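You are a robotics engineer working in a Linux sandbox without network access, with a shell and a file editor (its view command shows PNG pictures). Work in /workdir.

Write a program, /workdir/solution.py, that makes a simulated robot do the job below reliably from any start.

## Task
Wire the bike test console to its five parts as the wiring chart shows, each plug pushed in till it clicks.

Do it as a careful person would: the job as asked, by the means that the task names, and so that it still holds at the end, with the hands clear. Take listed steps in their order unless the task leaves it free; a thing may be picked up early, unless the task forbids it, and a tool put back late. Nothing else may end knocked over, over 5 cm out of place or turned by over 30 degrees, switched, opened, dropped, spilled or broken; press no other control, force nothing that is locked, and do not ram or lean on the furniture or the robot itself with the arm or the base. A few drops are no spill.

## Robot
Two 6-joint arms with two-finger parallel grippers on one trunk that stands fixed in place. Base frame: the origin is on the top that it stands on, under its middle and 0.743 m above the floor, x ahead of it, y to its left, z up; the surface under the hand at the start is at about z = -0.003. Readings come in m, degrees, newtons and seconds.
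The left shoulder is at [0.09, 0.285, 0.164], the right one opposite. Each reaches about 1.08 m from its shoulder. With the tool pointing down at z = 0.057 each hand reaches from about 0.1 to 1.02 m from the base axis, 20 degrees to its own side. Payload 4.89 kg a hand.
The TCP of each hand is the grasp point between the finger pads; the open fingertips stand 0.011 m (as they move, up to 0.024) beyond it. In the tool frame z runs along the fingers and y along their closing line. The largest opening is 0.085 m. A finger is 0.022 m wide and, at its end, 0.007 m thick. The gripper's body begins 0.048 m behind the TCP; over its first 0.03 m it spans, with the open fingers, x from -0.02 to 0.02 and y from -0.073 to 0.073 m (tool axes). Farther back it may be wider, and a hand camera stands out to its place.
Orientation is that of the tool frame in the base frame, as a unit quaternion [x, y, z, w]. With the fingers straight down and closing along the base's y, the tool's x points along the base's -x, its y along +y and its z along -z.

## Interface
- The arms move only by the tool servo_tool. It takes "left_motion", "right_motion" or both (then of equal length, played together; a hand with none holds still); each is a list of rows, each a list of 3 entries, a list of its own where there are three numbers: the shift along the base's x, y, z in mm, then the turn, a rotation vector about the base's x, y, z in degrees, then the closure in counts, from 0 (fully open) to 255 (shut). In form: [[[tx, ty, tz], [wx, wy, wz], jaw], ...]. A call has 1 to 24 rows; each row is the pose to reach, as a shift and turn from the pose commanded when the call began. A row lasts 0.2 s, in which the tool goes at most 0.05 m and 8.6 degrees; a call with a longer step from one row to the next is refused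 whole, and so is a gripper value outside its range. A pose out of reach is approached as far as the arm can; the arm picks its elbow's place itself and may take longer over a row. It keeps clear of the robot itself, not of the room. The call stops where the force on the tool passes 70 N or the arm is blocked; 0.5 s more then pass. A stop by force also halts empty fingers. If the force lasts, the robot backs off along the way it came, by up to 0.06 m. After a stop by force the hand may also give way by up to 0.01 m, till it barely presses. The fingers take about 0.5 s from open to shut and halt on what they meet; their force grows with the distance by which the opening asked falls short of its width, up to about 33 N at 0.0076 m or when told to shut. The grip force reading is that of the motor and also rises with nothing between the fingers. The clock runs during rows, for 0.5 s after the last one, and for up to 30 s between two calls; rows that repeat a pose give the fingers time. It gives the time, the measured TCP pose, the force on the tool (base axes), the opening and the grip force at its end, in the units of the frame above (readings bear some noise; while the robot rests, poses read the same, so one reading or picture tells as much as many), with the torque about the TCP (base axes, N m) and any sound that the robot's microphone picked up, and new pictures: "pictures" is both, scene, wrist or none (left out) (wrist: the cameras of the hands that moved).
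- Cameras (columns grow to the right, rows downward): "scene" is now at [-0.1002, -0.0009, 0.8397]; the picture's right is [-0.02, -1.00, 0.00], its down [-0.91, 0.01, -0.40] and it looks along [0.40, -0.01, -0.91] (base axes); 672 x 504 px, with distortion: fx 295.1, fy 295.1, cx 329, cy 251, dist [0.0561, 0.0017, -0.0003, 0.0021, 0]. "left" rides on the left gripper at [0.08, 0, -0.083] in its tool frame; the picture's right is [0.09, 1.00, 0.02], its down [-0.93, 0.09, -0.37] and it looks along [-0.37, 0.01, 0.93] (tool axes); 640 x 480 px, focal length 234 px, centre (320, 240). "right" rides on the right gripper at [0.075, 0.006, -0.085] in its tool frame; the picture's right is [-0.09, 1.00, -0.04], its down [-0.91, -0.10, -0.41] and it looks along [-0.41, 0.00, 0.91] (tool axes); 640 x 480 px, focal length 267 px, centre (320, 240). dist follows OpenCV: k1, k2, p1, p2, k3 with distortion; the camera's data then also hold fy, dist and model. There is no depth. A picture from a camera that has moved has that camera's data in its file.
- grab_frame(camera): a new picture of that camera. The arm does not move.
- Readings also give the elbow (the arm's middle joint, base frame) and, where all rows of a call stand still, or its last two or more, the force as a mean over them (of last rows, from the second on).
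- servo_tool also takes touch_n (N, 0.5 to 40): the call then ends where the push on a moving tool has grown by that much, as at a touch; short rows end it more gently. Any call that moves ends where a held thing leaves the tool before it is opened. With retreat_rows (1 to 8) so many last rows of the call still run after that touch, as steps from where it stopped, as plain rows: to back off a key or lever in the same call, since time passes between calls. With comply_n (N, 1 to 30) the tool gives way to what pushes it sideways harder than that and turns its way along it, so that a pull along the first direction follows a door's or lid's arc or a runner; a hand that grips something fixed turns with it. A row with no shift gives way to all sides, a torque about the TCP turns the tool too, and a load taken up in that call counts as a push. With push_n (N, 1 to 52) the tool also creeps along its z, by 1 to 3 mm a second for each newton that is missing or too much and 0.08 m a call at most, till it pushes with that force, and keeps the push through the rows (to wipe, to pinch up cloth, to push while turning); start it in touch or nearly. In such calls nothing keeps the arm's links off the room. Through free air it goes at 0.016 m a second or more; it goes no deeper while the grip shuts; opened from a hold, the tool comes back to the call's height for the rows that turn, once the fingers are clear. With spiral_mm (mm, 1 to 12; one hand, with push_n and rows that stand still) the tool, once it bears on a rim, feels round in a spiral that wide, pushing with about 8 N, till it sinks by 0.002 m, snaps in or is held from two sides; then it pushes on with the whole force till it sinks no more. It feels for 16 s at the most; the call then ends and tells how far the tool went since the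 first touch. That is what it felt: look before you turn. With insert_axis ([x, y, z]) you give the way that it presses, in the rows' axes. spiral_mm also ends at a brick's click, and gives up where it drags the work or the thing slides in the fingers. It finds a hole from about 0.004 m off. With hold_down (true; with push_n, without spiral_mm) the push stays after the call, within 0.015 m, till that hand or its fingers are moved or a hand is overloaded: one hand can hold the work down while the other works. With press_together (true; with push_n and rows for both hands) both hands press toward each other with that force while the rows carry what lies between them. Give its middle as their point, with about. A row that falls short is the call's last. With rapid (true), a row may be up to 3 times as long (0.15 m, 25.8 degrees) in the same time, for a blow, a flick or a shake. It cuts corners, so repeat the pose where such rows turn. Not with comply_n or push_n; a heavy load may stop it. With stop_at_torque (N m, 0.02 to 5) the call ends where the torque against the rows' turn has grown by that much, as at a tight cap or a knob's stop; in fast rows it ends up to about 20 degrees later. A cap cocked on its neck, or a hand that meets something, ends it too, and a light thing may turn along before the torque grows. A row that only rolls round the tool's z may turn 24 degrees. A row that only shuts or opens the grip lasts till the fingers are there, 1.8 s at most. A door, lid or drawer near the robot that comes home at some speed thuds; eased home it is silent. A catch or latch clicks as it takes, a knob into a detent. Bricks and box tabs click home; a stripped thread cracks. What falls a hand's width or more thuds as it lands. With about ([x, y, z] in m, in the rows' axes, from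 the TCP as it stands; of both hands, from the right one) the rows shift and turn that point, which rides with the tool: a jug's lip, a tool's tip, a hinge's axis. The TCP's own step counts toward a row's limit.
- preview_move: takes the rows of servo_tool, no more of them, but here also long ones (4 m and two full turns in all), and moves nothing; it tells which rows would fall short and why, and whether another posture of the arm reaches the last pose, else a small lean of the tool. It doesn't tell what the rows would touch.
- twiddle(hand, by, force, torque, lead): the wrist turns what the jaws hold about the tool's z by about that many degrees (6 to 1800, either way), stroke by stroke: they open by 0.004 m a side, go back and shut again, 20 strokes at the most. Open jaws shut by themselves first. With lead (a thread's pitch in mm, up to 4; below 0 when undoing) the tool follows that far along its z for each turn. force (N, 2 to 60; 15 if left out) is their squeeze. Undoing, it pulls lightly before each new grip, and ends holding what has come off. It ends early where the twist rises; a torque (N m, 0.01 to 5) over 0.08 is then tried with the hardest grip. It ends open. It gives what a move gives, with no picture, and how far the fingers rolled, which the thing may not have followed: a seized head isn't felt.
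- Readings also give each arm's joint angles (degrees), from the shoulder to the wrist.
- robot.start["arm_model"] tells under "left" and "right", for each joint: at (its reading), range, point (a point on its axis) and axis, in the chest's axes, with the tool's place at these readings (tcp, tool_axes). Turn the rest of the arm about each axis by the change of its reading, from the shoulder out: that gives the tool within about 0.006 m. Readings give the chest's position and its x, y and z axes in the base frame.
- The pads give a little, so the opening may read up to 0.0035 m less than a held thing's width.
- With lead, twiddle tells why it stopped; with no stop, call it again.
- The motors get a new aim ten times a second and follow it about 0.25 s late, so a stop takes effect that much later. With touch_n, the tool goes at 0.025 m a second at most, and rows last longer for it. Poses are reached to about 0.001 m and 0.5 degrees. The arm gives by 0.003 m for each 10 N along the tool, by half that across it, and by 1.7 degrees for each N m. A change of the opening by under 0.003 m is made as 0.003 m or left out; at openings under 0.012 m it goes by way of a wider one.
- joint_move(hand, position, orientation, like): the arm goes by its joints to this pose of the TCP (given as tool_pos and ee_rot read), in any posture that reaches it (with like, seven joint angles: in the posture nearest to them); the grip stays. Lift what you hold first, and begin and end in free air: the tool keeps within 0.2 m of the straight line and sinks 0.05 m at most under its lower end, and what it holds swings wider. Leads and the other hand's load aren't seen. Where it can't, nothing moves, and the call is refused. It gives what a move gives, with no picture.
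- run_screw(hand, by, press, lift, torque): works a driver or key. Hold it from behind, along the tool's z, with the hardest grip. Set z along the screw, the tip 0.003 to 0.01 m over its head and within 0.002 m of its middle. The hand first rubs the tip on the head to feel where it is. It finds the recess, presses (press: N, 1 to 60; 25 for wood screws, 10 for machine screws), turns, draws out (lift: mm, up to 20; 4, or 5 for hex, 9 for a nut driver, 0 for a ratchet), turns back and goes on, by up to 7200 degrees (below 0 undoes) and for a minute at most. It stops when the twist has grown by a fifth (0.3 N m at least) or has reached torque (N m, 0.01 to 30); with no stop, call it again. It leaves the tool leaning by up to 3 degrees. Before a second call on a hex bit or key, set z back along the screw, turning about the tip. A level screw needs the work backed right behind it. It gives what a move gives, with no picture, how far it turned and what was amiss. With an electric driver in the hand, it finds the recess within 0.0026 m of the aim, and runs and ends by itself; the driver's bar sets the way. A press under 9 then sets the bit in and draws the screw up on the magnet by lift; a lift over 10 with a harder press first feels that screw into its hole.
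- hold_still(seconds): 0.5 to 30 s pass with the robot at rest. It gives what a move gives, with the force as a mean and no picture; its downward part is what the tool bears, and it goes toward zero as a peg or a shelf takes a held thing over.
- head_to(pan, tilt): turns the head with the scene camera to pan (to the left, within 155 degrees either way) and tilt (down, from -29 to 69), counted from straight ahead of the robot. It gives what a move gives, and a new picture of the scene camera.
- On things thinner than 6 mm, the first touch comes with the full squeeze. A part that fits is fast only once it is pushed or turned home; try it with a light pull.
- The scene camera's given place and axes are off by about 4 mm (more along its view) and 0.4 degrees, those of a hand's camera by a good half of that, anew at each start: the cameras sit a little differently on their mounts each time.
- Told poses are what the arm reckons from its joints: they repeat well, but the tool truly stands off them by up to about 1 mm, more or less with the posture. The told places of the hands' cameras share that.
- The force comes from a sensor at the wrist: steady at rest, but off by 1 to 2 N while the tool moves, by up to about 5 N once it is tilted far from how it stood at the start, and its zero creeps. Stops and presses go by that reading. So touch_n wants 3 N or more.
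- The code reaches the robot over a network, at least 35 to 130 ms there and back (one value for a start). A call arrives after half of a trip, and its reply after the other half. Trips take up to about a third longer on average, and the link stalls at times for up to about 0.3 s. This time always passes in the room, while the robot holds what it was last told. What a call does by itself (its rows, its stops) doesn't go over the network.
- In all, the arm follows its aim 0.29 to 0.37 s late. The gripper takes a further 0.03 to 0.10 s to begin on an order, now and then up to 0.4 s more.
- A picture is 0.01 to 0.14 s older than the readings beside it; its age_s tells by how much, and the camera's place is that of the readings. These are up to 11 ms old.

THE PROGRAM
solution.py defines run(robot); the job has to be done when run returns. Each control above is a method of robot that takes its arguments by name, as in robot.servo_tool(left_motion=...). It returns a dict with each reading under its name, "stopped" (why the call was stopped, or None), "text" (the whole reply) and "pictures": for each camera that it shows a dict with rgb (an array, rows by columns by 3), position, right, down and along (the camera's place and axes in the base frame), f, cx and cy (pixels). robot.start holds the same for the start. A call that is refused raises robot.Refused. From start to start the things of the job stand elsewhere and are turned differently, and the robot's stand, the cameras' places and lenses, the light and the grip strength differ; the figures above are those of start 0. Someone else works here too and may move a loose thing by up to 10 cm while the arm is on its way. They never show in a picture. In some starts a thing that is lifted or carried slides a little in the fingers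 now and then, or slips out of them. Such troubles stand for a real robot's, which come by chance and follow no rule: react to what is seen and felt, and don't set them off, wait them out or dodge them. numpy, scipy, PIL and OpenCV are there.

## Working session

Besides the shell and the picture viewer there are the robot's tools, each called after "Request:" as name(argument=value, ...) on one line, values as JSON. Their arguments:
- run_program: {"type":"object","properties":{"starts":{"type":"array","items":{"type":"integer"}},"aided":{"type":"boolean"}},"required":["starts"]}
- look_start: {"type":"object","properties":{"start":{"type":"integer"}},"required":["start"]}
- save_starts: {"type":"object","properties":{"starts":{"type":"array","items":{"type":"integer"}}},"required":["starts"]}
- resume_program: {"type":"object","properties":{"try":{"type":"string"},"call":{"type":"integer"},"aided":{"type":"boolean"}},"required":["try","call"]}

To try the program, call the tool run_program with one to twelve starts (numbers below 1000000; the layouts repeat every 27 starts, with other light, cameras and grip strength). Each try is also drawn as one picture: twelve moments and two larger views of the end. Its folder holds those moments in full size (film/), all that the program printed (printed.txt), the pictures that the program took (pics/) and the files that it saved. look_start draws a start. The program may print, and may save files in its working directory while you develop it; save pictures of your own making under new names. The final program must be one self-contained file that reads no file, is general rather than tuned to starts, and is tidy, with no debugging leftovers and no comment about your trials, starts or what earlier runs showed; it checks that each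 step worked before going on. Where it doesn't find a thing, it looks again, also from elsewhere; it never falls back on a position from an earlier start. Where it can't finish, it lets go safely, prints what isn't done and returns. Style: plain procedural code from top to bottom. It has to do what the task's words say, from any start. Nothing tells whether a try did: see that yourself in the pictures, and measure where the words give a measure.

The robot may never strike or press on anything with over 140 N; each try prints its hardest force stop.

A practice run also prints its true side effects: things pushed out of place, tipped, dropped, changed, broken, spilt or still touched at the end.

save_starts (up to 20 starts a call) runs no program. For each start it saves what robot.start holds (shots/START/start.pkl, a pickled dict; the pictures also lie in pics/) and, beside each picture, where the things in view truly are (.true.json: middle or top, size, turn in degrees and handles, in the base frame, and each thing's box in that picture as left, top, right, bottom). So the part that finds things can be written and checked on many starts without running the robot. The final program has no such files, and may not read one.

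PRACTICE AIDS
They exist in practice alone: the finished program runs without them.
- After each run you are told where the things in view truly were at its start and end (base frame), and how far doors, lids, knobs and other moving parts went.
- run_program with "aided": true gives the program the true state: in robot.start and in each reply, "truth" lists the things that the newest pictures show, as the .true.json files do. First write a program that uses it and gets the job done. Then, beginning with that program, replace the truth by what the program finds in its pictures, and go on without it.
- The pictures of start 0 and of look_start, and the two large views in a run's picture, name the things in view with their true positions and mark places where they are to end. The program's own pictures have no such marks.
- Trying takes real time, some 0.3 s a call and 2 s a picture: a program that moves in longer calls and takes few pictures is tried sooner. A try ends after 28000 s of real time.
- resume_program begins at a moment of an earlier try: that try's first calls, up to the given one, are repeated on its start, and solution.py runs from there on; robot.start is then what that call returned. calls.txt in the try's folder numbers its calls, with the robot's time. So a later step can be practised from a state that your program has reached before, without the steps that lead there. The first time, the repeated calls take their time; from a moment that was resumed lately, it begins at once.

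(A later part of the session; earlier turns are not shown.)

```bash
cd /workdir && cat parts/60_*
```

```text
# ---------------------------------------------------------------- handling plugs

def holds_on(job, hand, width, squarely=False):
    """Whether the fingers have a thing of a width between them; unless squarely, also from corner to corner."""
    return 0.8 * width - 1.5 * MM < finger_gap(job, hand) < 1.35 * width + MM and not (
        squarely and abs(finger_gap(job, hand) - width) > 1.3 * MM)


def give_slack(job, hand, lowest, turn):
    """Yields to the pull of a cord that hangs on a hand, along the rail if that is in the way, and turns the hand."""
    pull, ahead = force(job, hand) / (np.linalg.norm(force(job, hand)) + 0.1), heading(job["rail"][3])[0]
    for way in (pull, pull - ahead * (pull @ ahead)):
        eased = at_least(job["aim"][hand] + np.r_[0.05 * way, turn, 0, 0], lowest)
        if clear_of_rig(job, [eased], job["gap"][hand]):
            move(job, hand, [eased], **GENTLY)
            return


def shed_cord(job, hand, way, tug):
    """Rids a hand of a cord that hangs on it: tips it both ways low over the table, then pulls while it is tipped."""
    side, gap = SIDE[hand], job["gap"][hand]
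    left = side * np.clip(side * local(job["rail"], job["aim"][hand][:3])[1], -0.1, 0.25)
    job["care"][hand] = FIRMLY
    fly(job, hand, on_rail(job, -0.12, left, 0.12, -way * side * 90 * DEG))
    low = job["aim"][hand]
    first, second = (np.r_[low[:4], lean * way * DEG, 0] for lean in (-60, 60))
    if clear_of_rig(job, [first, low, second], WIDE):
        if move(job, hand, [first], **FIRMLY):
            set_gap(job, hand, WIDE)
        if move(job, hand, [second], **FIRMLY):
            move(job, hand, [at_least(second, CORD + 0.04)], **dict(FIRMLY, touch_n=tug))
        set_gap(job, hand, gap)
        move(job, hand, [second, low], **FIRMLY)


def let_go(job, hand, gap):
    """Opens the fingers and parks the hand, feeling all the way for the tug of a cord that may hang on it."""
    set_gap(job, hand, gap)
    job["held"], lowest = None, job["aim"][hand][2] + 0.02
    remedies = ((0, 6), (0, 6), (50, 6), (-100, 6), (50, 6), (0, 6), (0, 14), (0, 14), (0, 30), (0, 30))
    for attempt, (turn, tug) in enumerate(remedies):
        if attempt:
            tipping = attempt > 3 or job["aim"][hand][2] > 0.17
            give_slack(job, hand, lowest, turn * DEG)
            if tipping:
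                shed_cord(job, hand, 1 if attempt % 2 else -1, tug)
        job["care"][hand] = dict(FIRMLY, touch_n=max(5, 0.7 * tug))
        move(job, hand, [at_least(job["aim"][hand], 0.21)], **job["care"][hand])
        if not job["reply"]["stopped"] and (park(job, hand) or not job["reply"]["stopped"]):
            return
    job["caught"] += 1


def carry(job, hand, way, look=False):
    """Takes a held lead along a way. At a tug it goes back a little, so that the cords are slack again."""
    path = path_through(job["aim"][hand], way, GENTLY["pace"])
    if move(job, hand, way, look=look, **GENTLY):
        return True
    if job["reply"]["stopped"]:
        reached = np.linalg.norm((path - job["aim"][hand])[:, :3], axis=1).argmin()
        move(job, hand, path[reached::-1][:13], **FIRMLY)
    return False


def put_down(job, hand):
    """Lays the held plug on a free place near by, or else right below."""
    held, now = job["held"], job["aim"][hand]
    if finger_gap(job, hand) > 2 * MM:
        ground = job["overview"]
        points = ground["points"][::10, ::10].reshape(-1, 3)
        taken = np.any([lead for colour, lead in ground["leads"].items() if colour != held["colour"]], 0)
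        costs = place_costs(job, ground, taken, points, held["colour"]) + np.linalg.norm(points - now[:3], axis=1)
        for point in points[np.argsort(costs)[:36:3]]:
            end = pose_with(held["middle"], point, now[3], held["lean"])
            way = in_reach(job, hand, [end]) and carrying_way(job, hand, now, end)
            if way:
                carry(job, hand, way)
                break
        now = job["aim"][hand]
        rest = np.r_[placed(now, held["middle"])[:2], job["table"][hand] + HEIGHT / 2 + 2 * MM]
        move(job, hand, [pose_with(held["middle"], rest, now[3], held["lean"])], **SOFTLY)
    let_go(job, hand, held["gap"])


def hover(job, hand, plug, hold, grip):
    """Looks at a plug again from just above its grip. Returns its pose by all looks, or None if it has been moved."""
    job["gap"][hand] = max(hold["gap"], 30 * MM)
    above = nudged(grip, up=0.055)
    if not (fly(job, hand, above, look=True) or move(job, hand, [above], look=True)):
        return None
    view = hand_view(job, hand)
    pose, shares = fit_lying(job, hand, plug["views"] + [view], plug["colour"], plug["pose"])
    if shares[-1] > 0.3 or hold["step"]:
        return pose
    pose, (share,) = fit_plug([view], plug["colour"], job["scale"], pose, (2, 2, 0.1, 2, 0.1, 0.1))
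    return pose if share > 0.6 else None


def take(job, hand, hold, grip, highest):
    """Lowers the open fingers round a hold and eases them shut, unless their tips stop higher over its underside.

    Round a cord they feel for the table first."""
    job["gap"][hand] = hold["gap"]
    if not move(job, hand, [nudged(grip, up=20 * MM)], **GENTLY):
        return False
    unloaded = force(job, hand)[2]
    unhindered = move(job, hand, [nudged(grip, up=-3 * MM * bool(hold["step"]))], **SOFTLY)
    if hold["step"] or not unhindered or force(job, hand)[2] - unloaded > 4:
        short = measured(job, hand)[2] - grip[2]
        if hold["tips"] + short > hold["raised"] + highest:
            return False
        move(job, hand, [nudged(grip, up=short + 0.8 * MM)])
    for gap in [*np.arange(hold["gap"], max(hold["width"] - 2 * MM, 12 * MM), -3.6 * MM)[1:], 0]:
        set_gap(job, hand, gap)
    return True


def tipping_way(job, hand, plug, grip, end):
    """A way that rolls a flat-nosed plug onto its face just over the table, or None."""
    point, angle = local(grip, plug["pose"][:3]), np.clip(-1.5 * cant(plug), -52 * DEG, 52 * DEG)
    rolls = np.array([1, -1]) * angle * (-1) ** len(job["pinched"]) if abs(cant(plug)) > 70 * DEG else [angle]
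    for roll in rolls:
        place = np.r_[placed(end, point)[:2], job["table"][hand] + 0.009 + 0.017 * roll ** 2]
        tipped = pose_with(point, place, end[3], end[4], roll * np.sign(np.cos(grip[3] - plug["pose"][3])))
        way = [nudged(grip, up=0.03), nudged(tipped, up=0.02), tipped]
        if clear_of_rig(job, way, 0.03) and in_reach(job, hand, way):
            return way
    return None


def shift_plug(job, hand, ground, plug, goal, tries):
    """Lays a plug where the fingers can get at it; the more tries it has had, the farther off."""
    least = 0.055 + 0.004 * plug["pinned"] if plug["pinned"] else min(0.03 + 0.015 * tries, 0.08)
    options = shifts(job, hand, ground, plug, least, goal)
    options.sort(key=lambda shift: shift[0] + 0.1 * sum(distance(shift[1]["at"], at) < 0.012 for at in job["pinched"]))
    for _, hold, place in options[:6] + options[6:60:4]:
        turn = np.pi * (abs(wrap(hold["at"][3] - job["rail"][3])) > 110 * DEG)
        for lean, roll in np.array([(0, 0), (-15, 0), (15, 0), (-28, 0), (0, 14), (0, -14)]) * DEG:
            grip = grip_pose(job, hand, hold, lean, roll, turn)
            end = np.r_[placed(place, local(hold["at"], grip[:3])), grip[3] + wrap(place[3] - hold["at"][3]), grip[4:]]
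            way = [nudged(grip, up=0.02), at_least(end, grip[2] + 0.02), nudged(end, up=2 * MM)]
            if clear_of_rig(job, [grip, end], hold["gap"]) and in_reach(job, hand, [nudged(grip, up=0.05), grip, end]):
                job["pinched"].append(hold["at"])
                if hover(job, hand, plug, hold, grip) is None:
                    return False
                if cant(plug) and not hold["step"]:
                    way = tipping_way(job, hand, plug, grip, end) or way
                moved = take(job, hand, hold, grip, 8 * MM) and holds_on(job, hand, hold["width"])
                way = [nudged(pose, up=job["aim"][hand][2] - grip[2]) for pose in way]
                moved = moved and carry(job, hand, way[:-1])
                if not job["gap"][hand]:
                    move(job, hand, [nudged(job["aim"][hand], up=way[-1][2] - job["aim"][hand][2])], **SOFTLY)
                let_go(job, hand, hold["gap"] + 4 * MM)
                return moved
    return False


def in_hand(job, hand, guess):
    """How the held plug seems to sit in the fingers, told from how it was taken, and how well that fits."""
    held, pose = job["held"], measured(job, hand)
    axes = attitude(*pose[3:]) @ attitude(0, -held["lean"])
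    view = dict(seen_from(hand_view(job, hand), placed(pose, held["middle"]), axes), table=held["table"])
    if held["colour"] == "white":
        shaded = sample(view["rgb"], project(view, [[[x * MM, 0, 0] for x in range(-14, 10, 2)]]))
        view["table"] = np.median(shaded, (0, 1)) / [2.3, 2.0, 1.7]
    askew = np.interp(finger_gap(job, hand) / held["width"], [1.05, 1.2, 1.3], [0, 22 * DEG, 45 * DEG])
    fits = []
    for sunk, pitch in ((0, 0), (3, 0), (0, 12), (0, -12)):
        for roll in {askew, -askew}:
            start = np.r_[guess[:5] + [0, 0, -sunk * MM, 0, pitch * DEG], roll]
            fits.append(fit_plug([view], held["colour"], job["scale"], start, (1, 0.4, 1.5, 0.7, 4, 1 + 10 * askew),
                                 np.r_[guess[:5] * [1, 0, 1, 0, 1], roll]))
        seat, (share,) = max(fits, key=lambda fit: fit[1])
        if share > 0.6:
            break
    return seat, share


def pick_up(job, hand, plug, hold, lean):
    """Grips a plug by its sides, with the hand at a lean to it. Tells whether it sits right in the fingers."""
    pose = hover(job, hand, plug, hold, plugging_grip(job, hand, plug, hold, lean))
    if pose is None:
        return False
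    hold = dict(hold, at=np.r_[placed(pose, local(plug["pose"], hold["at"][:3])), pose[3], 0, 0])
    grip, squarely = plugging_grip(job, hand, dict(plug, pose=pose), hold, lean), KINDS[plug["colour"]] == "block"
    if take(job, hand, hold, grip, 4.5 * MM) and holds_on(job, hand, hold["width"], squarely):
        job["held"] = dict(hold, hand=hand, colour=plug["colour"], lean=lean, table=plug["views"][0]["table"],
                           middle=local(measured(job, hand), pose[:3]) * [1, 0, 1], slip=np.zeros(6))
        job["held"]["seat"], share = in_hand(job, hand, np.zeros(6))
        if share > 0.2 and np.abs(job["held"]["seat"][:3]).max() < 3.5 * MM:
            return True
    let_go(job, hand, hold["gap"])
    return False


def still_held(job, hand):
    """Measures how far the plug has slid in the fingers. Tells whether it is still fit to be pushed home."""
    held = job["held"]
    seat, share = in_hand(job, hand, held["seat"])
    slip = seat * [1, 0, 1, 0, 1, 0]
    if abs(placed(slip, [BODY, 0, 0])[2]) > 2.7 * MM or abs(slip[4]) > 8 * DEG:
        held["slip"] = slip
    return holds_on(job, hand, held["width"]) and share > 0.2 and np.abs(slip[:3]).max() < 4.5 * MM


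def nose_clear(job, hand, socket):
    """Whether no cord lies on the held plug's nose or before the socket, where it would be pinched.

    A cord that shows there time after time is taken to lie on the rail below."""
    held, view = job["held"], hand_view(job, hand)
    ahead, left = np.meshgrid(np.arange(-16 - plug_size(job, held["colour"], "nose") / MM, -5), np.arange(-8, 9))
    strip = placed(np.r_[job["sockets"][hand][socket], job["rail"][3]], np.stack([ahead, left, 0 * left], -1) * MM)
    shaded_table = 0.625 * (held["table"] + 4)
    ratio = (sample(view["rgb"], project(view, strip)) + 4) / shaded_table
    for colour in HUES if KINDS[held["colour"]] == "block" else KINDS:
        beyond_body = 14 if colour == held["colour"] else 0
        if (tint(ratio[:, beyond_body:], colour)[1] > 0.6).sum() > (30 if colour == "white" else 11):
            job["fouled"].append(socket)
            return job["fouled"].count(socket) > 6
    return True


def home_pose(job, socket, roll):
    """The hand's pose at which the held plug is fully in a socket."""
    held, yaw = job["held"], job["rail"][3]
    nose = plug_size(job, held["colour"], "nose")
    tip = held["middle"] + attitude(0, -held["lean"]) @ placed(held["slip"], [BODY * job["scale"] / 2 + nose, 0, 0])
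    bottom = job["sockets"][held["hand"]][socket] + nose * heading(yaw)[0]
    return pose_with(tip, bottom, yaw, held["lean"] - held["slip"][4], roll)


def wiggle(job, hand):
    """Rocks a plug that binds in its socket, keeping up the push. Tells whether it clicked."""
    aim, held = job["aim"][hand], job["held"]
    mouth = held["middle"] + attitude(0, -held["lean"]) @ [BODY / 2 + 4 * MM, 0, 0]
    lag = np.r_[measured(job, hand)[:3] - aim[:3], 0, 0, 0]
    for yaw, lean in np.array([(0, 5), (0, -5), (3, 0), (-3, 0), (0, 0)]) * DEG:
        rocked = pose_with(mouth, placed(aim, mouth), aim[3] + yaw, aim[4] + lean, aim[5])
        if clear_of_rig(job, [rocked + lag], held["width"], 0) or not (yaw or lean):
            move(job, hand, [rocked], pressing=True)
            if heard(job, CLICK):
                return True
    return False


def push(job, hand, home, nose):
    """Pushes the held plug home, giving way sideways. Tells whether it clicked, missed or stuck."""
    axes, unloaded = attitude(home[3]), force(job, hand)
    aim, clicked, binding = nudged(home, ahead=2.5 * MM - nose), False, 27
    for _ in range(18):
        move(job, hand, [aim], pace=2.6 * MM, pressing=True)
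        load = (force(job, hand) - unloaded) @ axes
        short = (home[:3] - measured(job, hand)[:3]) @ axes[:, 0]
        if clicked and (-load[0] > 22 or (-load[0] > 12 and short < MM)):
            break
        clicked = clicked or heard(job, CLICK)
        if not clicked and short > nose - 2.2 * MM and -load[0] > 11:
            return "missed"
        if -load[0] > 50 or short < -4 * MM or job["reply"]["stopped"]:
            break
        if not clicked and -load[0] > binding:
            clicked, binding = wiggle(job, hand), binding + 12
        aim = nudged(job["aim"][hand], 2.5 * MM, *np.clip(load[1:] / 5, -1, 1) * MM)
    move(job, hand, [np.r_[measured(job, hand)[:3], job["aim"][hand][3:]]], pace=5 * MM, pressing=True)
    return "clicked" if clicked else "stuck"


def insert(job, hand, home, nose):
    """Pushes the held plug into the socket, feeling round for it if need be. Tells whether it clicked."""
    for left, up in ((0, 0), (0, 1.8), (0, -1.8), (1.8, 0), (-1.8, 0), (0, 3.6), (0, -3.6)):
        trial = nudged(home, 0, left * MM, up * MM)
        before = nudged(trial, ahead=-nose - 4 * MM)
        move(job, hand, [before], pace=8 * MM)
        outcome = push(job, hand, trial, nose)
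        if outcome == "clicked":
            return True
        move(job, hand, [before], pace=5 * MM)
        if outcome == "stuck" or finger_gap(job, hand) < 8 * MM:
            break
    move(job, hand, [nudged(home, ahead=-nose - 16 * MM)], pace=5 * MM)
    return False


def deliver(job, hand, step, roll):
    """Carries the held plug to its socket and pushes it home, or else lays it down. Tells whether it clicked."""
    held, socket = job["held"], step["socket"]
    nose = plug_size(job, held["colour"], "nose")
    before = nudged(home_pose(job, socket, roll), ahead=-nose - 16 * MM)
    arrived = False
    for draw in (True, False) if step["draw"] else (False,):
        way = not arrived and plugging_way(job, hand, job["aim"][hand], before, dict(step, draw=draw))
        if way:
            arrived = carry(job, hand, way + [before], look=True)
    if arrived and still_held(job, hand) and nose_clear(job, hand, socket):
        home = home_pose(job, socket, roll)
        if clear_of_rig(job, [home], held["width"], 0) and insert(job, hand, home, nose):
            job["seated"][socket] = roll
            let_go(job, hand, finger_gap(job, hand) + 9 * MM)
            return True
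    put_down(job, hand)
    return False


def look_at_seats(job, sockets):
    """A hand near some sockets, and the plugs that it sees in them; it looks again at any that don't seem home."""
    hand = max(job["sockets"], key=lambda hand: SIDE[hand] * job["places"][sockets[0] % 5 + 5])
    heights = (0.14, 0.17, 0.2, 0.23)
    view = look_from(job, hand, on_rail(job, -0.05, job["places"][sockets].mean(), 0), heights, -15 * DEG)
    plugs = [seated_plug(job, hand, view, socket) for socket in sockets]
    for i, socket in enumerate(sockets):
        for behind in (-0.09, -0.03):
            if plugs[i] is None or plugs[i]["out"] > PROUD:
                view = look_from(job, hand, on_rail(job, behind, job["places"][socket], 0), heights, -15 * DEG)
                plugs[i] = seated_plug(job, hand, view, socket) or plugs[i]
    return hand, plugs


def unplug(job, hand, plug, socket):
    """Grips a plug that is in a socket and draws it out. Tells whether it is out and held."""
    hold = dict(body_hold(job, hand, plug, play=9 * MM), roll=job["seated"].pop(socket))
    grips = {lean: plugging_grip(job, hand, plug, hold, lean) for lean in np.array([15, 8, 22, 3]) * DEG}
    leans = [lean for lean, grip in grips.items()
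             if clear_of_rig(job, [grip], hold["gap"]) and in_reach(job, hand, [grip, nudged(grip, ahead=-32 * MM)])]
    job["in_doubt"] = True
    if leans and pick_up(job, hand, plug, hold, leans[0]):
        move(job, hand, [nudged(job["aim"][hand], ahead=-30 * MM)], pace=2.5 * MM)
        if holds_on(job, hand, hold["width"]):
            return True
        let_go(job, hand, hold["gap"])
    job["seated"][socket] = hold["roll"]
    return False


def check_seats(job):
    """Looks whether the plugs are still in their sockets. Those that stand out are plugged in anew."""
    job["in_doubt"], job["loose"] = False, []
    for group in (range(5), (5, 6), (7, 8, 9)):
        sockets = [socket for socket in group if socket in job["seated"]]
        if not sockets:
            continue
        hand, plugs = look_at_seats(job, sockets)
        for socket, plug in zip(sockets, plugs):
            if plug is None:
                del job["seated"][socket]
            elif plug["out"] > PROUD:
                job["loose"].append(socket)
                job["reseated"].append(socket)
                if job["reseated"].count(socket) <= 2 and unplug(job, hand, plug, socket):
                    deliver(job, hand, {"socket": socket, "draw": False}, job["held"]["roll"])
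        park(job, hand)


def redo_lead(job, colour):
    """Unplugs the one seated end of a lead whose other end can't be had, lifts the lead out by it and lays it anew."""
    socket = next(socket for socket in job["seated"] if job["colours"][socket] == colour)
    hand, (plug,) = look_at_seats(job, [socket])
    if plug is None:
        del job["seated"][socket]
    elif sight_socket(job, hand, socket % 5 + 5) and unplug(job, hand, plug, socket):
        aloft = np.array([0.26, 0.14 * SIDE[hand], CORD + 0.11, job["rail"][3], job["held"]["lean"], 0])
        way = carrying_way(job, hand, job["aim"][hand], aloft)
        lifted = way and carry(job, hand, way)
        deliver(job, hand, {"socket": socket % 5 + 5, "draw": not lifted}, 0.0)
    park(job, hand)
```

```bash
cd /workdir && cat parts/42_* parts/50_*
```

```text
def plug_size(job, colour, measure):
    return SHAPES[KINDS[colour]][measure] * job["scale"]


def follow_cord(ground, colour, plug_pose):
    """Poses every 5 mm along a lead's cord, from a plug on as far as the cord can be followed."""
    bends, curls = np.meshgrid(np.arange(-30, 31, 5) * DEG, np.arange(-20, 21, 5) * DEG, indexing="ij")
    turns = bends[..., None] + curls[..., None] * np.arange(-1, 11) / 3
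    cover = cv2.GaussianBlur(ground["cover"][colour], (0, 0), 1.3)
    trail, unseen = [np.r_[placed(plug_pose, [-20 * MM, 0, 0]), plug_pose[3], 0, 0]], 0
    while len(trail) < 70 and unseen < 4:
        yaws = trail[-1][3] + turns
        probes = trail[-1][:3] - np.cumsum(np.stack([np.cos(yaws), np.sin(yaws), 0 * yaws], -1), 2) * 5 * MM / 3
        scores = on_map(ground, cover, probes).mean(2) - 0.5 * (bends ** 2 + curls ** 2)
        best = np.unravel_index(scores.argmax(), scores.shape)
        trail.append(np.r_[probes[best][2], yaws[best][1], 0, 0])
        unseen = unseen + 1 if on_map(ground, cover, probes[best])[2] < 0.25 else 0
    return np.array(trail[:len(trail) - unseen])


def pinned_at(job, ground, colour, trail):
    """How many steps along a cord a finished lead lies on it that would be dragged along with it, else 0."""
    points = trail[:17, :3]
    line = np.linspace(points, np.vstack([points[1:], points[-1]]), 5)
    covers = [on_map(ground, cover, line).max(0) for other, cover in ground["cover"].items()
              if opposed(job, colour, other) and not open_sockets(job, other)]
    return max((step + 1 for cover in covers for step in np.flatnonzero(cover > 0.6)), default=0)


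def look_from(job, hand, spot, heights, lean):
    """A view of a hand's camera from over a spot on the table, at the first height that is clear of the rig."""
    job["gap"][hand] = WIDE
    poses = [nudged(np.r_[spot[:2], job["table"][hand], job["rail"][3], lean, 0], 0.075 + 0.09 * lean, up=height)
             for height in heights]
    fly(job, hand, next((pose for pose in poses if clear_of_rig(job, [pose], WIDE, 0.012)), poses[-1]), look=True)
    return hand_view(job, hand)


def look_down(job, hand, place):
    """Maps the table round a place from above and measures the loose plugs there, with their cords."""
    centre = np.r_[place[:2], job["table"][hand] + HEIGHT * job["scale"] / 2] - 0.06 * heading(job["rail"][3])[0]
    view = look_from(job, hand, (centre + 2 * place[:3]) / 3, (0.16, 0.19, 0.23), -15 * DEG)
    ground = table_map(job, view, centre, (0.19, 0.27), MM)
    ground["plugs"] = []
    for colour in KINDS:
        for score, spot in plug_spots(ground, colour, job["scale"]) if open_sockets(job, colour) else ():
            plug = {"colour": colour, "pose": spot, "share": 0.0, "score": score}
            for turn in (0, 15, -15, 180):
                pose, (share,) = fit_plug([view], colour, job["scale"], spot + [0, 0, 0, turn * DEG, 0, 0],
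                                          (10, 10, 0.7, 15, 2, 1))
                if share > plug["share"]:
                    plug.update(pose=pose, share=share)
                if share > 0.8 or score + share < 0.8:
                    break
            if plug["share"] + score > 1.1:
                trail = follow_cord(ground, colour, plug["pose"])
                ground["plugs"].append(dict(plug, trail=trail, pinned=pinned_at(job, ground, colour, trail)))
    ground["plugs"].sort(key=lambda plug: -plug["share"] - plug["score"])
    ranks = [[other["colour"] for other in ground["plugs"][:i]].count(plug["colour"])
             for i, plug in enumerate(ground["plugs"])]
    ground["plugs"] = [plug for rank, plug in zip(ranks, ground["plugs"])
                       if rank < len(open_sockets(job, plug["colour"]))]
    return ground


def look_aside(job, hand, ground, plug):
    """Measures a plug from a second side, which tells how high it lies and how it is tipped."""
    first, camera = plug["pose"], ground["view"]["position"]
    spots = [placed(first, [0, 0.09 * side, 0]) for side in (1, -1)]
    spot = min(spots, key=lambda spot: distance(spot, on_rail(job, -0.13, 0.9 * local(job["rail"], first[:3])[1], 0)))
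    plug["views"] = [ground["view"], look_from(job, hand, spot, (0.11, 0.16, 0.19, 0.23), -15 * DEG)]
    best = 0.3 + 0.7 * plug["share"]
    for rise, pitch in ((0, 0), (5, 0), (5, 15), (5, -15), (12, 0), (12, 25), (12, -25), (22, 0)):
        guess = np.r_[first[:3] + (camera - first[:3]) * rise * MM / (camera[2] - first[2]), first[3], pitch * DEG, 0]
        pose, shares = fit_plug(plug["views"], plug["colour"], job["scale"], guess, (5, 5, 4, 8, 8, 8))
        if sum(shares) - 0.01 * rise > best and shares[1] > 0.3:
            best, plug["pose"] = sum(shares) - 0.01 * rise, pose
        if best > 1.5:
            break
    plug["pose"], _ = fit_lying(job, hand, plug["views"], plug["colour"], plug["pose"])


def seated_plug(job, hand, view, socket):
    """The plug that a view shows in a socket, with how far its rear stands out, or None if there is none."""
    colour = job["colours"][socket]
    home = nudged(np.r_[job["sockets"][hand][socket], job["rail"][3], 0, job["seated"][socket]],
                  ahead=-BODY * job["scale"] / 2)
    probes = placed(home, [[[x * MM, 0, HEIGHT / 2] for x in range(-12, 12, 2)]])
    if tint((sample(view["rgb"], project(view, probes)) + 4) / (view["table"] + 4), colour)[1].mean() < 0.25:
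        return None
    fits = [fit_plug([view], colour, job["scale"], nudged(home, ahead=-out * MM), (3, 3, 0.1, 0.5, 0.5, 3),
                     front=8 * MM) for out in (0, 4, 8)]
    pose, (share,) = max(fits, key=lambda fit: fit[1][0] - 20 * distance(fit[0], home))
    pose = pose if share > 0.45 else home
    return {"colour": colour, "pose": pose, "out": -local(home, pose[:3])[0], "views": [view]}


# ---------------------------------------------------------------- planning holds and ways

def clutter(job, ground, plug):
    """For each cell of a map, how high the things there stand, leaving out one plug."""
    points, heights = ground["points"], np.zeros(ground["seen"].shape)
    along, aside, _ = np.moveaxis(local(plug["pose"][:4], points), -1, 0)
    half = plug_size(job, plug["colour"], "width") / 2
    body = (along > -20 * MM) & (along < 24 * MM) & (np.abs(aside) < 3 * MM)
    outline = np.zeros(ground["view"]["rgb"].shape[:2], np.uint8)
    for solid in plug_solids(KINDS[plug["colour"]], job["scale"]):
        corners = project(ground["view"], placed(plug["pose"], solid))
        cv2.fillConvexPoly(outline, cv2.convexHull(np.rint(corners).astype(np.int32)), 1)
    itself = sample(cv2.dilate(outline, np.ones((5, 5))), project(ground["view"], points)) > 0
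    itself |= (along > -16 * MM) & (along < 32 * MM) & (np.abs(aside) < half + 1.5 * MM)
    for colour, cover in ground["cover"].items():
        level = np.full(heights.shape, LYING)
        for socket in job["seated"]:
            if job["colours"][socket] == colour:
                level[np.linalg.norm(points - on_rail(job, 0, job["places"][socket], 0)[:3], axis=2) < 0.19] = HANGING
        on_top = (cover > 0.5) & body & ((along < 12 * MM) | (colour != "white"))
        if colour != plug["colour"] and on_top.sum() > 12:
            level[np.hypot(along, aside) < 0.05], heights[on_top] = HANGING, HEIGHT
        heights = np.maximum(heights, level * ndimage.binary_opening((cover > 0.5) & ~itself, np.ones((2, 2))))
    for other in ground["plugs"]:
        if other is not plug:
            along, aside, _ = np.moveaxis(local(other["pose"], points), -1, 0)
            width, nose = plug_size(job, other["colour"], "width"), plug_size(job, other["colour"], "nose")
            slim = 6 * MM if KINDS[other["colour"]] == "block" else 3 * MM
            heights[(along > -24 * MM) & (along < BODY / 2 + nose) &
                    (np.abs(aside) < np.where(np.abs(along) < BODY / 2, width / 2, slim))] = HEIGHT
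    return heights


def without_cord(ground, heights, plug, steps):
    """The heights, leaving out so many steps of a plug's own cord."""
    line = np.zeros(heights.shape, np.uint8)
    cells = np.rint((plug["trail"][:steps, :3] - ground["corner"]) @ ground["axes"]).astype(np.int32)
    cv2.polylines(line, [cells], False, 1, 11)
    return heights * ((line == 0) | (ground["cover"][plug["colour"]] < 0.3))


def crowding(ground, heights, hold, margin):
    """How much stands in the way of a hold's open fingers. Cords give way, so they count far less than plugs."""
    high = heights > hold["tips"]
    along, aside, _ = np.abs(local(hold["at"], ground["points"][high])).T
    solid = heights[high] == HEIGHT
    thick = np.where(solid & (HEIGHT > hold["tips"] + BACKING_FROM), BACKING_THICK, PAD_THICK)
    room = np.maximum(along - PAD_HALF - 0.15 * hold["width"], aside - hold["gap"] / 2 - thick)
    return np.where(solid, 30, 1)[room < margin].sum()


def body_hold(job, hand, plug, along=-3.5 * MM, tips=MM, play=6 * MM):
    """A hold of a plug by its sides: where, how wide it is there, the opening and the fingertips' height."""
    width = plug_size(job, plug["colour"], "width")
    at = placed(plug["pose"], [along, 0, 0])
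    raised = at[2] - job["table"][hand] - HEIGHT * job["scale"] / 2
    return {"at": np.r_[at, plug["pose"][3], 0, 0], "width": width, "tips": max(tips, raised - 6 * MM), "step": 0,
            "gap": width + play + 4 * MM * abs(np.sin(2 * plug["pose"][5])), "raised": max(raised, 0), "roll": 0.0}


def cant(plug):
    """How far a plug with a flat nose lies rolled off its face; round noses go in any way up."""
    return plug["pose"][5] * (KINDS[plug["colour"]] == "block")


def plugging_hold(job, hand, ground, plug, bearable):
    """The hold in which a plug can be pushed home, or None if it is too crowded for the fingers."""
    heights = clutter(job, ground, plug)
    behind, left, _ = local(job["rail"], placed(plug["pose"], [BODY / 2, 0, 0]))
    level = -35 * DEG < plug["pose"][4] < 20 * DEG and abs(cant(plug)) < 35 * DEG
    if (behind > -18 * MM and abs(left) < 0.44) or not level:
        return None
    holds = [body_hold(job, hand, plug, along * MM, tips * MM, play * MM)
             for tips, play in ((1, 11), (1, 6), (4.6, 6)) for along in (-3.5, -8)]
    hold = min(holds, key=lambda hold: crowding(ground, heights, hold, 0.5 * MM))
    return hold if crowding(ground, heights, hold, 0.5 * MM) <= bearable else None


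def shifting_holds(job, hand, ground, plug, heights):
    """Holds on a plug or on its cord, each with a cost that grows as the room for the fingers shrinks."""
    holds = [dict(body_hold(job, hand, plug, along * MM, tips * MM), cost=(0.6 * abs(along) + tips) * MM)
             for along in (0, -6, 6, -12, 12, -17, 17) for tips in (1, 5.5)]
    trail, bare = plug["trail"], without_cord(ground, heights, plug, None)
    for i in range(4, min(len(trail) - 2, 40)):
        chord = trail[i - 2] - trail[i + 2]
        bend = max(0, abs(chord[3]) - 30 * DEG)
        at = np.r_[np.mean(trail[i - 2:i + 3], 0)[:3], np.arctan2(chord[1], chord[0]), 0, 0]
        holds.append({"at": at, "width": 3.5 * MM, "gap": 14 * MM, "tips": 0.5 * MM, "step": i, "raised": 0,
                      "cost": (12 + i) * MM + 0.1 * abs(cant(plug)) + 3 * holds[0]["raised"] + 0.05 * bend ** 2})
    for hold in holds:
        hold["cost"] += 0.005 * crowding(ground, bare if hold["step"] else heights, hold, 1.5 * MM) ** 0.7
        hold["cost"] += 0.25 * (plug["pinned"] > 0 and hold["step"] < plug["pinned"] + 3)
    return holds


def place_costs(job, ground, taken, points, colour):
    """How ill places on a map suit a plug: for want of room, near the rail or the robot, or at its cord's end."""
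    room = on_map(ground, ndimage.distance_transform_edt(ground["seen"] & ~taken) * ground["step"], points)
    cost = (10 * np.clip(0.034 - room, 0, None) + 8 * np.clip(local(job["rail"], points)[:, 0] + 0.07, 0, None)
            + 3 * np.clip(0.22 - points[:, 0], 0, None))
    for socket in job["seated"]:
        if job["colours"][socket] == colour:
            away = np.linalg.norm(points - on_rail(job, -0.04, job["places"][socket], 0)[:3], axis=1)
            cost += 3 * np.clip(away - CORD + 0.04, 0, None)
    return cost


def shifts(job, hand, ground, plug, least, goal):
    """Ways to lay a plug free, some way off and toward a goal if one is given: (cost, hold, where the hold ends).

    Held at or near its body the plug swings round a point of its cord; held farther back it is drawn along it."""
    heights, pose, trail = clutter(job, ground, plug), np.r_[plug["pose"][:4], 0, 0], plug["trail"]
    others = without_cord(ground, heights, plug, 30)
    near_high = ndimage.distance_transform_edt(others < HANGING) * ground["step"]
    grid = ground["points"][::6, ::6].reshape(-1, 3)
    points = np.vstack([trail[:, :3], grid[np.linalg.norm(grid - pose[:3], axis=1) < 0.13]])
    way = np.linalg.norm((points - pose[:3])[:, :2], axis=1)
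    costs = place_costs(job, ground, others > 0, points, plug["colour"]) + 0.7 * way + 5 * np.clip(least - way, 0, None)
    if goal is not None:
        costs += 1.5 * np.linalg.norm(points - goal, axis=1)
    pivot = trail[:25][-1, :3]
    spokes, spoke = (points - pivot) @ [1, 1j, 0], (pose[:3] - pivot) @ [1, 1j, 0]
    swings = np.clip(np.angle(spokes / spoke), -45 * DEG, 45 * DEG)
    steps, found = np.arange(len(points)), []
    for hold in shifting_holds(job, hand, ground, plug, heights):
        if hold["step"] < 8:
            arms = (hold["at"][:3] - pose[:3]) @ [1, 1j, 0] * np.exp(1j * swings)
            ends = np.c_[points + np.c_[arms.real, arms.imag, 0 * way], hold["at"][3] + swings]
            cost = costs + 0.5 * np.clip(abs(spoke) - np.abs(spokes), 0, None)
        else:
            pulls = (steps * 5 * MM + 0.03)[:, None] * heading(hold["at"][3])[0]
            ends = np.c_[hold["at"][:3] - pulls, hold["at"][3] + 0 * way]
            cost = costs + (steps >= min(len(trail), 16 + plug["pinned"])) + 3 * np.clip(0.2 - ends[:, 0], 0, None)
        for start, end, width in ((hold["at"][:3], ends[:, :3], 12 * MM), (pose[:3], points, 7 * MM)):
            passing = on_map(ground, near_high, start + np.linspace(0.1, 1, 12)[:, None, None] * (end - start))
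            cost = cost + 12 * np.clip(min(width, on_map(ground, near_high, [start])[0]) - passing.min(0), 0, None)
        for _ in range(3):
            best = cost.argmin()
            found.append((cost[best] + hold["cost"], hold, np.r_[ends[best], 0, 0]))
            cost[np.linalg.norm(points - points[best], axis=1) < 0.025] += 1
    return sorted(found, key=lambda shift: shift[0])


def grip_pose(job, hand, hold, lean, roll=0.0, turn=0.0):
    """The hand's pose for a hold; its lowest corner is as high over the table as the hold asks."""
    yaw = job["rail"][3] + wrap(hold["at"][3] + turn - job["rail"][3])
    ahead, left, up = attitude(yaw, lean, roll).T
    low = SHUT_TIP * up[2] + PAD_HALF * abs(ahead[2]) + (hold["gap"] / 2 + PAD_THICK) * abs(left[2])
    rise = job["table"][hand] + hold["tips"] + low - hold["at"][2]
    return np.r_[hold["at"][:3] + up * rise / up[2], yaw, lean, roll]


def plugging_grip(job, hand, plug, hold, lean):
    """The hand's pose for a hold on a plug, at a lean to it. The fingers square up a small cant as they shut."""
    roll = cant(plug) - np.clip(cant(plug), -15 * DEG, 15 * DEG)
    return grip_pose(job, hand, hold, lean + plug["pose"][4], roll + hold["roll"])


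def pose_with(point, place, yaw, lean, roll=0.0):
    """The pose that brings a point of the hand to a place."""
    return np.r_[place - attitude(yaw, lean, roll) @ point, yaw, lean, roll]


def carrying_way(job, hand, start, end):
    """A low way for a held plug from above one pose to above another, clear of the rig and in reach, or None."""
    for height in (0.088, 0.14):
        ends = [at_least(pose, job["table"][hand] + height) for pose in (start, end)]
        for lane in (0, 0.07, 0.1, 0.14):
            backs = [pose - np.r_[heading(job["rail"][3])[0], 0, 0, 0] * max(0, local(job["rail"], pose[:3])[0] + lane)
                     for pose in ends]
            way = [ends[0], *backs, ends[1]] if lane else ends
            if clear_of_rig(job, path_through(way[0], way[1:], 15 * MM), 20 * MM):
                if in_reach(job, hand, way):
                    return way
                break
    return None


def plugging_way(job, hand, start, end, step):
    """The way to a socket. To draw a lead out from among the others, it goes past the rail's end first."""
    if not step["draw"]:
        return carrying_way(job, hand, start, end)
    side = np.sign(job["places"][step["socket"]])
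    for behind, left, yaw in ((-0.13, 0.48, 50), (-0.08, 0.46, 40), (-0.13, 0.43, 50), (-0.08, 0.41, 30)):
        far = on_rail(job, behind, left * side, 0.088, yaw * side * DEG, start[4])
        out = carrying_way(job, hand, start, far)
        back = out and carrying_way(job, hand, far, end)
        if back:
            return out + back
    return None


def plugging_plan(job, hand, plug, hold, step):
    """The lean and roll at the socket with which a hand can both take a plug and push it home, or None."""
    rolls = (0,) if KINDS[plug["colour"]] == "block" else (0, 25, -25)
    for roll in np.array(rolls) * DEG:
        for lean in np.array([8, 15, 3]) * DEG:
            grip = plugging_grip(job, hand, plug, hold, lean)
            front = local(grip, placed(plug["pose"], [BODY * job["scale"] / 2, 0, 0]))
            home = pose_with(front, job["sockets"][hand][step["socket"]], job["rail"][3], lean, roll)
            before = nudged(home, ahead=-32 * MM)
            if (clear_of_rig(job, [grip, home], hold["gap"]) and in_reach(job, hand, [nudged(grip, up=0.05), grip])
                    and in_reach(job, hand, [before, home]) and plugging_way(job, hand, grip, before, step)):
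                return {"lean": lean, "roll": roll}
    return None
```

```bash
cd /workdir && cat snap.py tail.py tr.sh sum.sh ends.py depth.py replay.py; ls runs | tail -30
```

```text
# usage: snap.py RUN CALL 'python body using job'  -> solution.py that resumes with the job state of that moment
import sys,pickle,base64,zlib,numpy as np
from replay import replay
run,n=sys.argv[1],int(sys.argv[2]); import os
f=f'view/job_{run}_{n}.pkl'
if not os.path.exists(f):
    G=replay(run,n); job={k:v for k,v in G['_J']['job'].items() if k not in('robot','reply','overview','surveys')}
    pickle.dump(job,open(f,'wb'))
job=pickle.load(open(f,'rb'))
src=open('main.py').read()
loop=src[src.index('    for _ in range(60 if'):src.index('def run(robot)')]
np.set_printoptions(precision=8,threshold=9999)
open('solution.py','w').write(src+f'''
def go_on(job):
{loop}
def wire_up(job):
    from numpy import array
    _J["job"]=job; aim=job["aim"]; job.update({job!r}); job["surveys"]={{h:[] for h in HANDS}}
    job["aim"]={{h:measured(job,h,job["aim"][h][3]) for h in HANDS}}
    for h in HANDS: job["sighted"][h]=set(range(10))
    {sys.argv[3]}
'''+open('tail.py').read())
print(job['seated'],job['gap'],job['held'] and job['held']['colour'])


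# ==== development harness ====
import pickle as _pk, traceback as _tb, time as _tm
np.set_printoptions(precision=1, suppress=True, linewidth=200, floatmode="fixed")
_LOG, _OUT, _J = [], [], {}
def _say(*a):
    r = _J.get("job", {}).get("reply", {})
    _OUT.append(f"[{len(_LOG)} t{r.get('clock', 0):.0f}] " + " ".join(str(x) for x in a))
    if _J.get("echo"): print(_OUT[-1])
class _Rec:
    def __init__(s, robot): s.r = robot; s.start = robot.start; s.Refused = robot.Refused
    def __getattr__(s, name):
        def call(**kw):
            r = getattr(s.r, name)(**kw)
            q = dict(r); q["pictures"] = {c: dict(p, rgb=cv2.imencode(".png", np.asarray(p["rgb"], np.uint8))[1]) for c, p in (r.get("pictures") or {}).items()}
            _LOG.append((name, kw, q))
            if r.get("truth") and r.get("pictures"): _J["truth"] = r["truth"]
            heard = re.findall(r"heard:.*", r.get("text", ""))
            if r.get("stopped") or [h for h in heard if "snap" not in h]: _say("  !!", name, str(r.get("stopped"))[:150], heard)
            return r
        return call
def _rl(job, p): return np.r_[local(job["rail"], p[:3]) / MM, wrap(p[3] - job["rail"][3]) / DEG, np.array(p[4:]) / DEG]
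def _sp(p): return np.r_[p[:3] / MM, p[3:] / DEG]
def _terr(job, colour, p):
    T = [t for t in _J.get("truth", []) if t["name"] == colour + " plug"]
    if not T or p is None: return ""
    c = placed(p, [plug_size(job, colour, "nose") / 2, 0, 0]); t = min(T, key=lambda t: np.linalg.norm(c - t["centre"]))
    return f"err {(c - t['centre']) @ attitude(p[3]) / MM} tilt {t.get('tilt')}"
def _wrap(name, after):
    if name not in globals(): return
    f = globals()[name]
    def g(*a, **k):
        if isinstance(a[0], dict) and "robot" in a[0]: _J["job"] = a[0]
        n = len(_LOG); r = f(*a, **k); _J["n0"] = n
        try: after(r, *a, **k)
        except Exception as e: _say("harness", name, repr(e))
        return r
    globals()[name] = g
def _push(r, job, hand, home, nose, *a):
    A = attitude(home[3]); s = ""
    for n, kw, q in _LOG[_J["n0"]:]:
        d = (np.array(q[hand + "_tool_pos"]) - home[:3]) @ A / MM; F = np.array(q[hand + "_contact_force"]) @ A
        s += f" {d[0]:.1f}/{-F[0]:.0f}" + ("*" if "snap" in q["text"] else "")
    _say("    push", r, s, "side", d[1:], F[1:])
def _held(r, job, hand, *a):
    pose = measured(job, hand); s = ""; held = job["held"]
    S = job["sockets"][hand]; i = np.linalg.norm(S - pose[:3], axis=1).argmin()
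    h = hole_in(hand_view(job, hand), S[i], job["rail"][3], SOCKET_KINDS[i], 3 * MM)
    if h is not None: s = f"hole {((h - S[i]) @ attitude(job['rail'][3]) / MM)[1:]}"
    p = np.r_[placed(pose, held["middle"]), pose[3], pose[4] - held["lean"], pose[5]]
    _say("    held", r, _sp(held["seat"])[[0, 2, 4]], "->", _sp(_J["ih"][0])[[0, 2, 4]], round(_J["ih"][1], 2), "SLIP" * bool(held["slip"].any()), _terr(job, held["colour"], p), s)
def _ip(job, p): return np.round(_rl(job, p)[[0, 1, 3]]).astype(int).tolist()
def _zpr(job, h, p): return np.r_[(p[2] - job["table"][h]) / MM, p[4:] / DEG]
_wrap("fit_plug", lambda r, *a, **k: _J.update(share=r[1]))
_wrap("in_hand", lambda r, *a, **k: _J.update(ih=r))
_wrap("rail_in", lambda r, *a: _say("rail", _sp(r[0]), round(float(r[1]), 2)))
_wrap("chart_in", lambda r, *a: r is None and _say("chart", r))
_wrap("mount_error", lambda r, *a: _say("mount", _sp(r[0]), round(r[1], 2)))
_wrap("fit_sockets", lambda r, job, h: _say("sockets", h, r, _sp(job["rail"])[:4], round(job.get("scale", 0), 3), job["sighted"].get(h)))
_wrap("pick_hand", lambda r, job, s: _say("NEXT", s["colour"], _ip(job, s["pose"]), "->", s["socket"], r, "DRAW" * bool(s["draw"]), round(float(s["cost"]), 1)))
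_wrap("look_down", lambda r, job, h, p: _say("  look", [(q["colour"][0], *_ip(job, q["pose"]), round(float(q["share"]), 2)) for q in r["plugs"] if distance(q["pose"], p) < 0.05]))
_wrap("plugging_hold", lambda r, job, h, g, plug, *a: r is None and _say("  no room", _zpr(job, h, plug["pose"])))
_wrap("hover", lambda r, job, h, plug, hold, grip: _say("    hover", None if r is None else _zpr(job, h, r), np.round(_J["share"], 2).tolist(), _terr(job, plug["colour"], r)))
_wrap("take", lambda r, job, h, hold, grip, *a: _say("    take", r, "lean", round(grip[4] / DEG), "step", hold["step"], "w/gap/tips", np.array([hold["width"], hold["gap"], hold["tips"]]) / MM, "read", round(finger_gap(job, h) / MM, 1)))
_wrap("pick_up", lambda r, job, *a: r or _say("    pick_up failed", _J.get("ih") and (_sp(_J["ih"][0]), _J["ih"][1])))
_wrap("still_held", _held)
_wrap("push", _push)
_wrap("shift_plug", lambda r, job, h, g, plug, goal, tries: _say("  SHIFT", r, "goal" * (goal is not None), "to", _ip(job, job["aim"][h])))
_wrap("tip_over", lambda r, *a: _say("  TIP", r))
_wrap("give_slack", lambda r, *a: _say("  SLACK"))
_wrap("shed_cord", lambda r, *a: _say("  SHED"))
_wrap("nose_clear", lambda r, *a: r or _say("  FOULED"))
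_wrap("redo_lead", lambda r, job, c: _say("REDO", c))
_wrap("deliver", lambda r, *a: _say("  PLUG", r))
_wrap("look_at_seats", lambda r, job, ss: _say("seats", r[0], {s: p and round(float(p["out"]) / MM, 1) for s, p in zip(ss, r[1])}))
_run = run
def run(robot):
    try: _run(_Rec(robot))
    except Exception: _say(_tb.format_exc()); print("CRASH", _tb.format_exc()[-300:])
    if _J.get("echo") is None:
        open("trace.txt", "w").write("\n".join(_OUT) + "\n")
        _pk.dump(({k: v for k, v in robot.start.items() if k != "pictures"}, _LOG), open("log.pkl", "wb"))
#!/bin/bash
awk -F'[][ ]' -v a=${2:-0} -v b=${3:-9999} '$2>=a && $2<=b' runs/$1/trace.txt | grep -E "${4:-NEXT|SHED|FOULED|!!|PLUG False|SHIFT|REDO|seats|no room|push (missed|stuck)|failed|held False|SLIP}" | sed -e 's/servo_tool stopped in row//; s/the force on the tool//; s/by as much as was asked.*//; s/(the readings[^)]*)//' | cut -c1-${W:-130}
#!/bin/bash
# one line per try
for d in runs/$1*; do t=$d/trace.txt; echo "${d#runs/} steps $(grep -c NEXT $t) shiftF $(grep -c 'SHIFT False' $t) plugF $(grep -c 'PLUG False' $t) redo $(grep -c REDO $t) missed $(grep -c 'push missed' $t) stuck $(grep -c 'push stuck' $t) pickF $(grep -c 'pick_up failed' $t) slip $(grep -c SLIP $t) slack $(grep -c SLACK $t) shed $(grep -c SHED $t) foul $(grep -c FOULED $t) limit $(grep -c 'its limit' $t) blocked $(grep -c blocked $t) sounds $(grep -o "heard: [a-z ,]*" $t | sort | uniq -c | tr -s ' \n' ' ')"; done
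import sys,glob,cv2,numpy as np
# charts (first head picture) and the last hand pictures of each try
ds=sorted(glob.glob(f'runs/{sys.argv[1]}*'),key=lambda d:int(d.split('start')[1])); ims=[]
num=lambda f:int(f.split('/')[-1].split('_')[0])
for d in ds:
    f=sorted(glob.glob(d+'/film/*.png'))[-1]; im=cv2.imread(f); h,w=im.shape[:2]
    im=cv2.resize(im[int(h*.14):int(h*.68),int(w*.24):int(w*.76)],(480,374),interpolation=cv2.INTER_CUBIC)
    cv2.putText(im,d[9:],(4,16),0,0.55,(0,0,255),2); ims.append(im)
while len(ims)%4: ims.append(ims[0]*0)
cv2.imwrite('view/a.png',np.vstack([np.hstack(ims[i:i+4]) for i in range(0,len(ims),4)]))
import numpy as np,sys
# per try: x y (mm) of R R B B Y Y G G W W at the end; prints how far each stands out from the jacks' line
for line in open(sys.argv[1]):
    v=line.split(); P=np.array(v[1:],float).reshape(10,2)
    off=np.array([0]*6+[.5]*2+[2.25]*2)   # shorter noses move the middle back
    a=np.polyfit(P[:,1],P[:,0]+off,1); out=(np.polyval(a,P[:,1])-P[:,0]-off)/np.hypot(1,a[0])
    print(v[0],np.round(out,1))
import pickle,sys,os
def replay(run_name,upto,hooks={},source=None):
    """Re-runs a logged try offline; hooks: name -> f(G,result,*args)."""
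    G={}; exec(open(source or f'runs/{run_name}/solution.py').read(),G); G['_J']['echo']=False
    st,log=pickle.load(open(f'runs/{run_name}/log.pkl','rb')); cv2=G['cv2']
    class End(BaseException): pass
    class R:
        start=dict(st,pictures={}); Refused=type('Refused',(Exception,),{}); n=0
        def __getattr__(s,name):
            def call(**kw):
                if R.n>=min(upto,len(log)): raise End
                n,k,q=log[R.n]; R.n+=1
                if n!=name: print('diverged at',R.n,n,name); raise End
                G['_LOG'].append(log[R.n-1])
                if q.get('truth') and q['pictures']: G['_J']['truth']=q['truth']
                return dict(q,pictures={c:dict(p,rgb=cv2.imdecode(p['rgb'],1)) for c,p in q['pictures'].items()})
            return call
    for name,f in hooks.items():
        def mk(orig,f):
            def g(*a,**k): r=orig(*a,**k); f(G,r,*a); return r
            return g
        G[name]=mk(G[name],f)
    try: G['_run'](R())
    except End: pass
    return G
030_start40
031_start40
032_start101
033_start101
034_start36
035_start135
035_start136
035_start137
035_start138
035_start139
035_start141
035_start142
035_start144
035_start147
035_start148
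035_start155
035_start156
036_start135
037_start140
037_start143
037_start145
037_start146
037_start149
037_start150
037_start151
037_start152
037_start153
037_start154
037_start157
037_start158
```

```bash
cd /workdir && ./sum.sh 037; W=120 ./tr.sh 037_start152 0 460 'NEXT|REDO|PLUG|SHIFT|look' | head -70; python3 ends.py 037; ls runs/037_start152 runs/037_start152/pics | head -30
```

```text
037_start140 steps 13 shiftF 0 plugF 0 redo 0 missed 1 stuck 0 pickF 0 slip 0 slack 0 shed 0 foul 0 limit 0 blocked 0 sounds 
037_start143 steps 15 shiftF 0 plugF 0 redo 0 missed 1 stuck 0 pickF 0 slip 1 slack 0 shed 0 foul 0 limit 0 blocked 0 sounds 
037_start145 steps 12 shiftF 0 plugF 0 redo 0 missed 0 stuck 0 pickF 0 slip 0 slack 0 shed 0 foul 0 limit 0 blocked 0 sounds 
037_start146 steps 15 shiftF 0 plugF 0 redo 0 missed 0 stuck 0 pickF 0 slip 0 slack 0 shed 0 foul 0 limit 0 blocked 0 sounds 
037_start149 steps 16 shiftF 0 plugF 0 redo 0 missed 0 stuck 0 pickF 0 slip 0 slack 0 shed 0 foul 0 limit 0 blocked 0 sounds 
037_start150 steps 13 shiftF 0 plugF 0 redo 0 missed 0 stuck 0 pickF 0 slip 0 slack 0 shed 0 foul 0 limit 0 blocked 0 sounds 
037_start151 steps 16 shiftF 1 plugF 0 redo 0 missed 0 stuck 0 pickF 0 slip 0 slack 0 shed 0 foul 0 limit 0 blocked 0 sounds 
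037_start152 steps 60 shiftF 1 plugF 1 redo 10 missed 1 stuck 0 pickF 0 slip 0 slack 0 shed 0 foul 0 limit 0 blocked 0 sounds 
037_start153 steps 16 shiftF 0 plugF 0 redo 0 missed 0 stuck 0 pickF 0 slip 0 slack 0 shed 0 foul 0 limit 0 blocked 0 sounds 
037_start154 steps 13 shiftF 1 plugF 0 redo 0 missed 1 stuck 0 pickF 0 slip 0 slack 0 shed 0 foul 0 limit 0 blocked 0 sounds 
037_start157 steps 16 shiftF 1 plugF 0 redo 0 missed 0 stuck 0 pickF 0 slip 1 slack 0 shed 0 foul 0 limit 0 blocked 0 sounds 
037_start158 steps 12 shiftF 0 plugF 0 redo 0 missed 1 stuck 0 pickF 0 slip 0 slack 0 shed 0 foul 0 limit 0 blocked 0 sounds 
[19 t42] NEXT red [-208, 338, 78] -> 5 right  0.0
[21 t51]   look []
[22 t54]   look [('r', -235, 263, -9, 0.99)]
[55 t137]   PLUG True
[59 t137] NEXT white [-170, -74, -5] -> 4 right  0.0
[60 t142]   look [('w', -174, -68, -3, 0.95)]
[88 t204]   PLUG True
[92 t204] NEXT white [-86, -146, 18] -> 9 right  0.0
[94 t212]   look [('w', -91, -139, 22, 0.94)]
[124 t284]   PLUG True
[128 t284] NEXT yellow [-136, -314, 10] -> 2 right  0.8
[129 t288]   look [('y', -140, -308, 13, 1.0)]
[156 t362]   PLUG False
[160 t362] NEXT yellow [-152, -332, -65] -> 7 right  0.0
[161 t367]   look [('y', -155, -323, -72, 0.99)]
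[192 t434]   PLUG True
[196 t434] NEXT blue [-114, 138, 25] -> 6 left  1.9
[197 t438]   look [('b', -117, 141, 24, 1.0)]
[225 t497]   PLUG True
[229 t497] NEXT blue [-74, 8, -42] -> 1 right  1.9
[230 t502]   look [('b', -76, 15, -43, 0.99)]
[261 t565]   PLUG True
[265 t565] NEXT yellow [-116, -88, 3] -> 2 right  0.7
[266 t569]   look [('y', -121, -81, 9, 0.99)]
[298 t636]   PLUG True
[300 t636] NEXT red [-42, 324, 40] -> 0 left  3.8
[301 t640]   look []
[304 t644] NEXT red [-42, 326, 40] -> 0 left  3.8
[305 t647]   look []
[308 t651] NEXT red [-44, 324, 40] -> 0 right  3.8
[309 t657]   look [('r', -57, 318, -142, 0.47)]
[312 t664]   SHIFT False goal to [-64, 312, 42]
[318 t669] NEXT green [-56, 154, 25] -> 8 right DRAW 8.5
[319 t674]   look [('g', -58, 159, 29, 0.99)]
[360 t776]   PLUG True
[364 t776] NEXT green [-130, -106, 70] -> 3 right  0.0
[365 t780]   look [('g', -132, -102, 69, 0.99)]
[395 t843]   PLUG True
[397 t843] NEXT red [-42, 326, 40] -> 0 left  0.0
[398 t846]   look []
[403 t850] NEXT red [-70, 0, 0] -> 0 left  15.0
[404 t854]   look []
[410 t873] REDO red
[412 t873] NEXT red [-42, 326, 40] -> 0 left  0.0
[413 t877]   look []
[416 t880] NEXT red [-42, 326, 40] -> 0 left  0.0
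[417 t884]   look []
[420 t887] NEXT red [-42, 326, 40] -> 0 right  0.0
[421 t893]   look []
[424 t898] NEXT red [-42, 326, 40] -> 0 left  0.0
[425 t902]   look []
[430 t905] NEXT red [-70, 0, 0] -> 0 left  15.0
[431 t909]   look []
[437 t929] REDO red
[439 t929] NEXT red [-44, 324, 40] -> 0 left  0.0
[440 t933]   look []
[443 t936] NEXT red [-42, 326, 40] -> 0 left  0.0
[444 t940]   look []
[447 t943] NEXT red [-42, 326, 40] -> 0 right  0.0
[448 t948]   look []
[451 t953] NEXT red [-42, 326, 40] -> 0 left  0.0
[452 t957]   look []
[457 t960] NEXT red [-170, 250, -162] -> 0 left  12.5
[458 t964]   look []
[459 t967]   look []
runs/037_start152:
calls.txt
film
film.png
log.pkl
pics
printed.txt
solution.py
trace.txt

runs/037_start152/pics:
000_left.json
000_left.png
000_right.json
000_right.png
000_scene.json
000_scene.png
004_scene.json
004_scene.png
005_left.json
005_left.png
007_left.json
007_left.png
008_left.json
008_left.png
010_left.json
010_left.png
011_left.json
011_left.png
014_right.json
```

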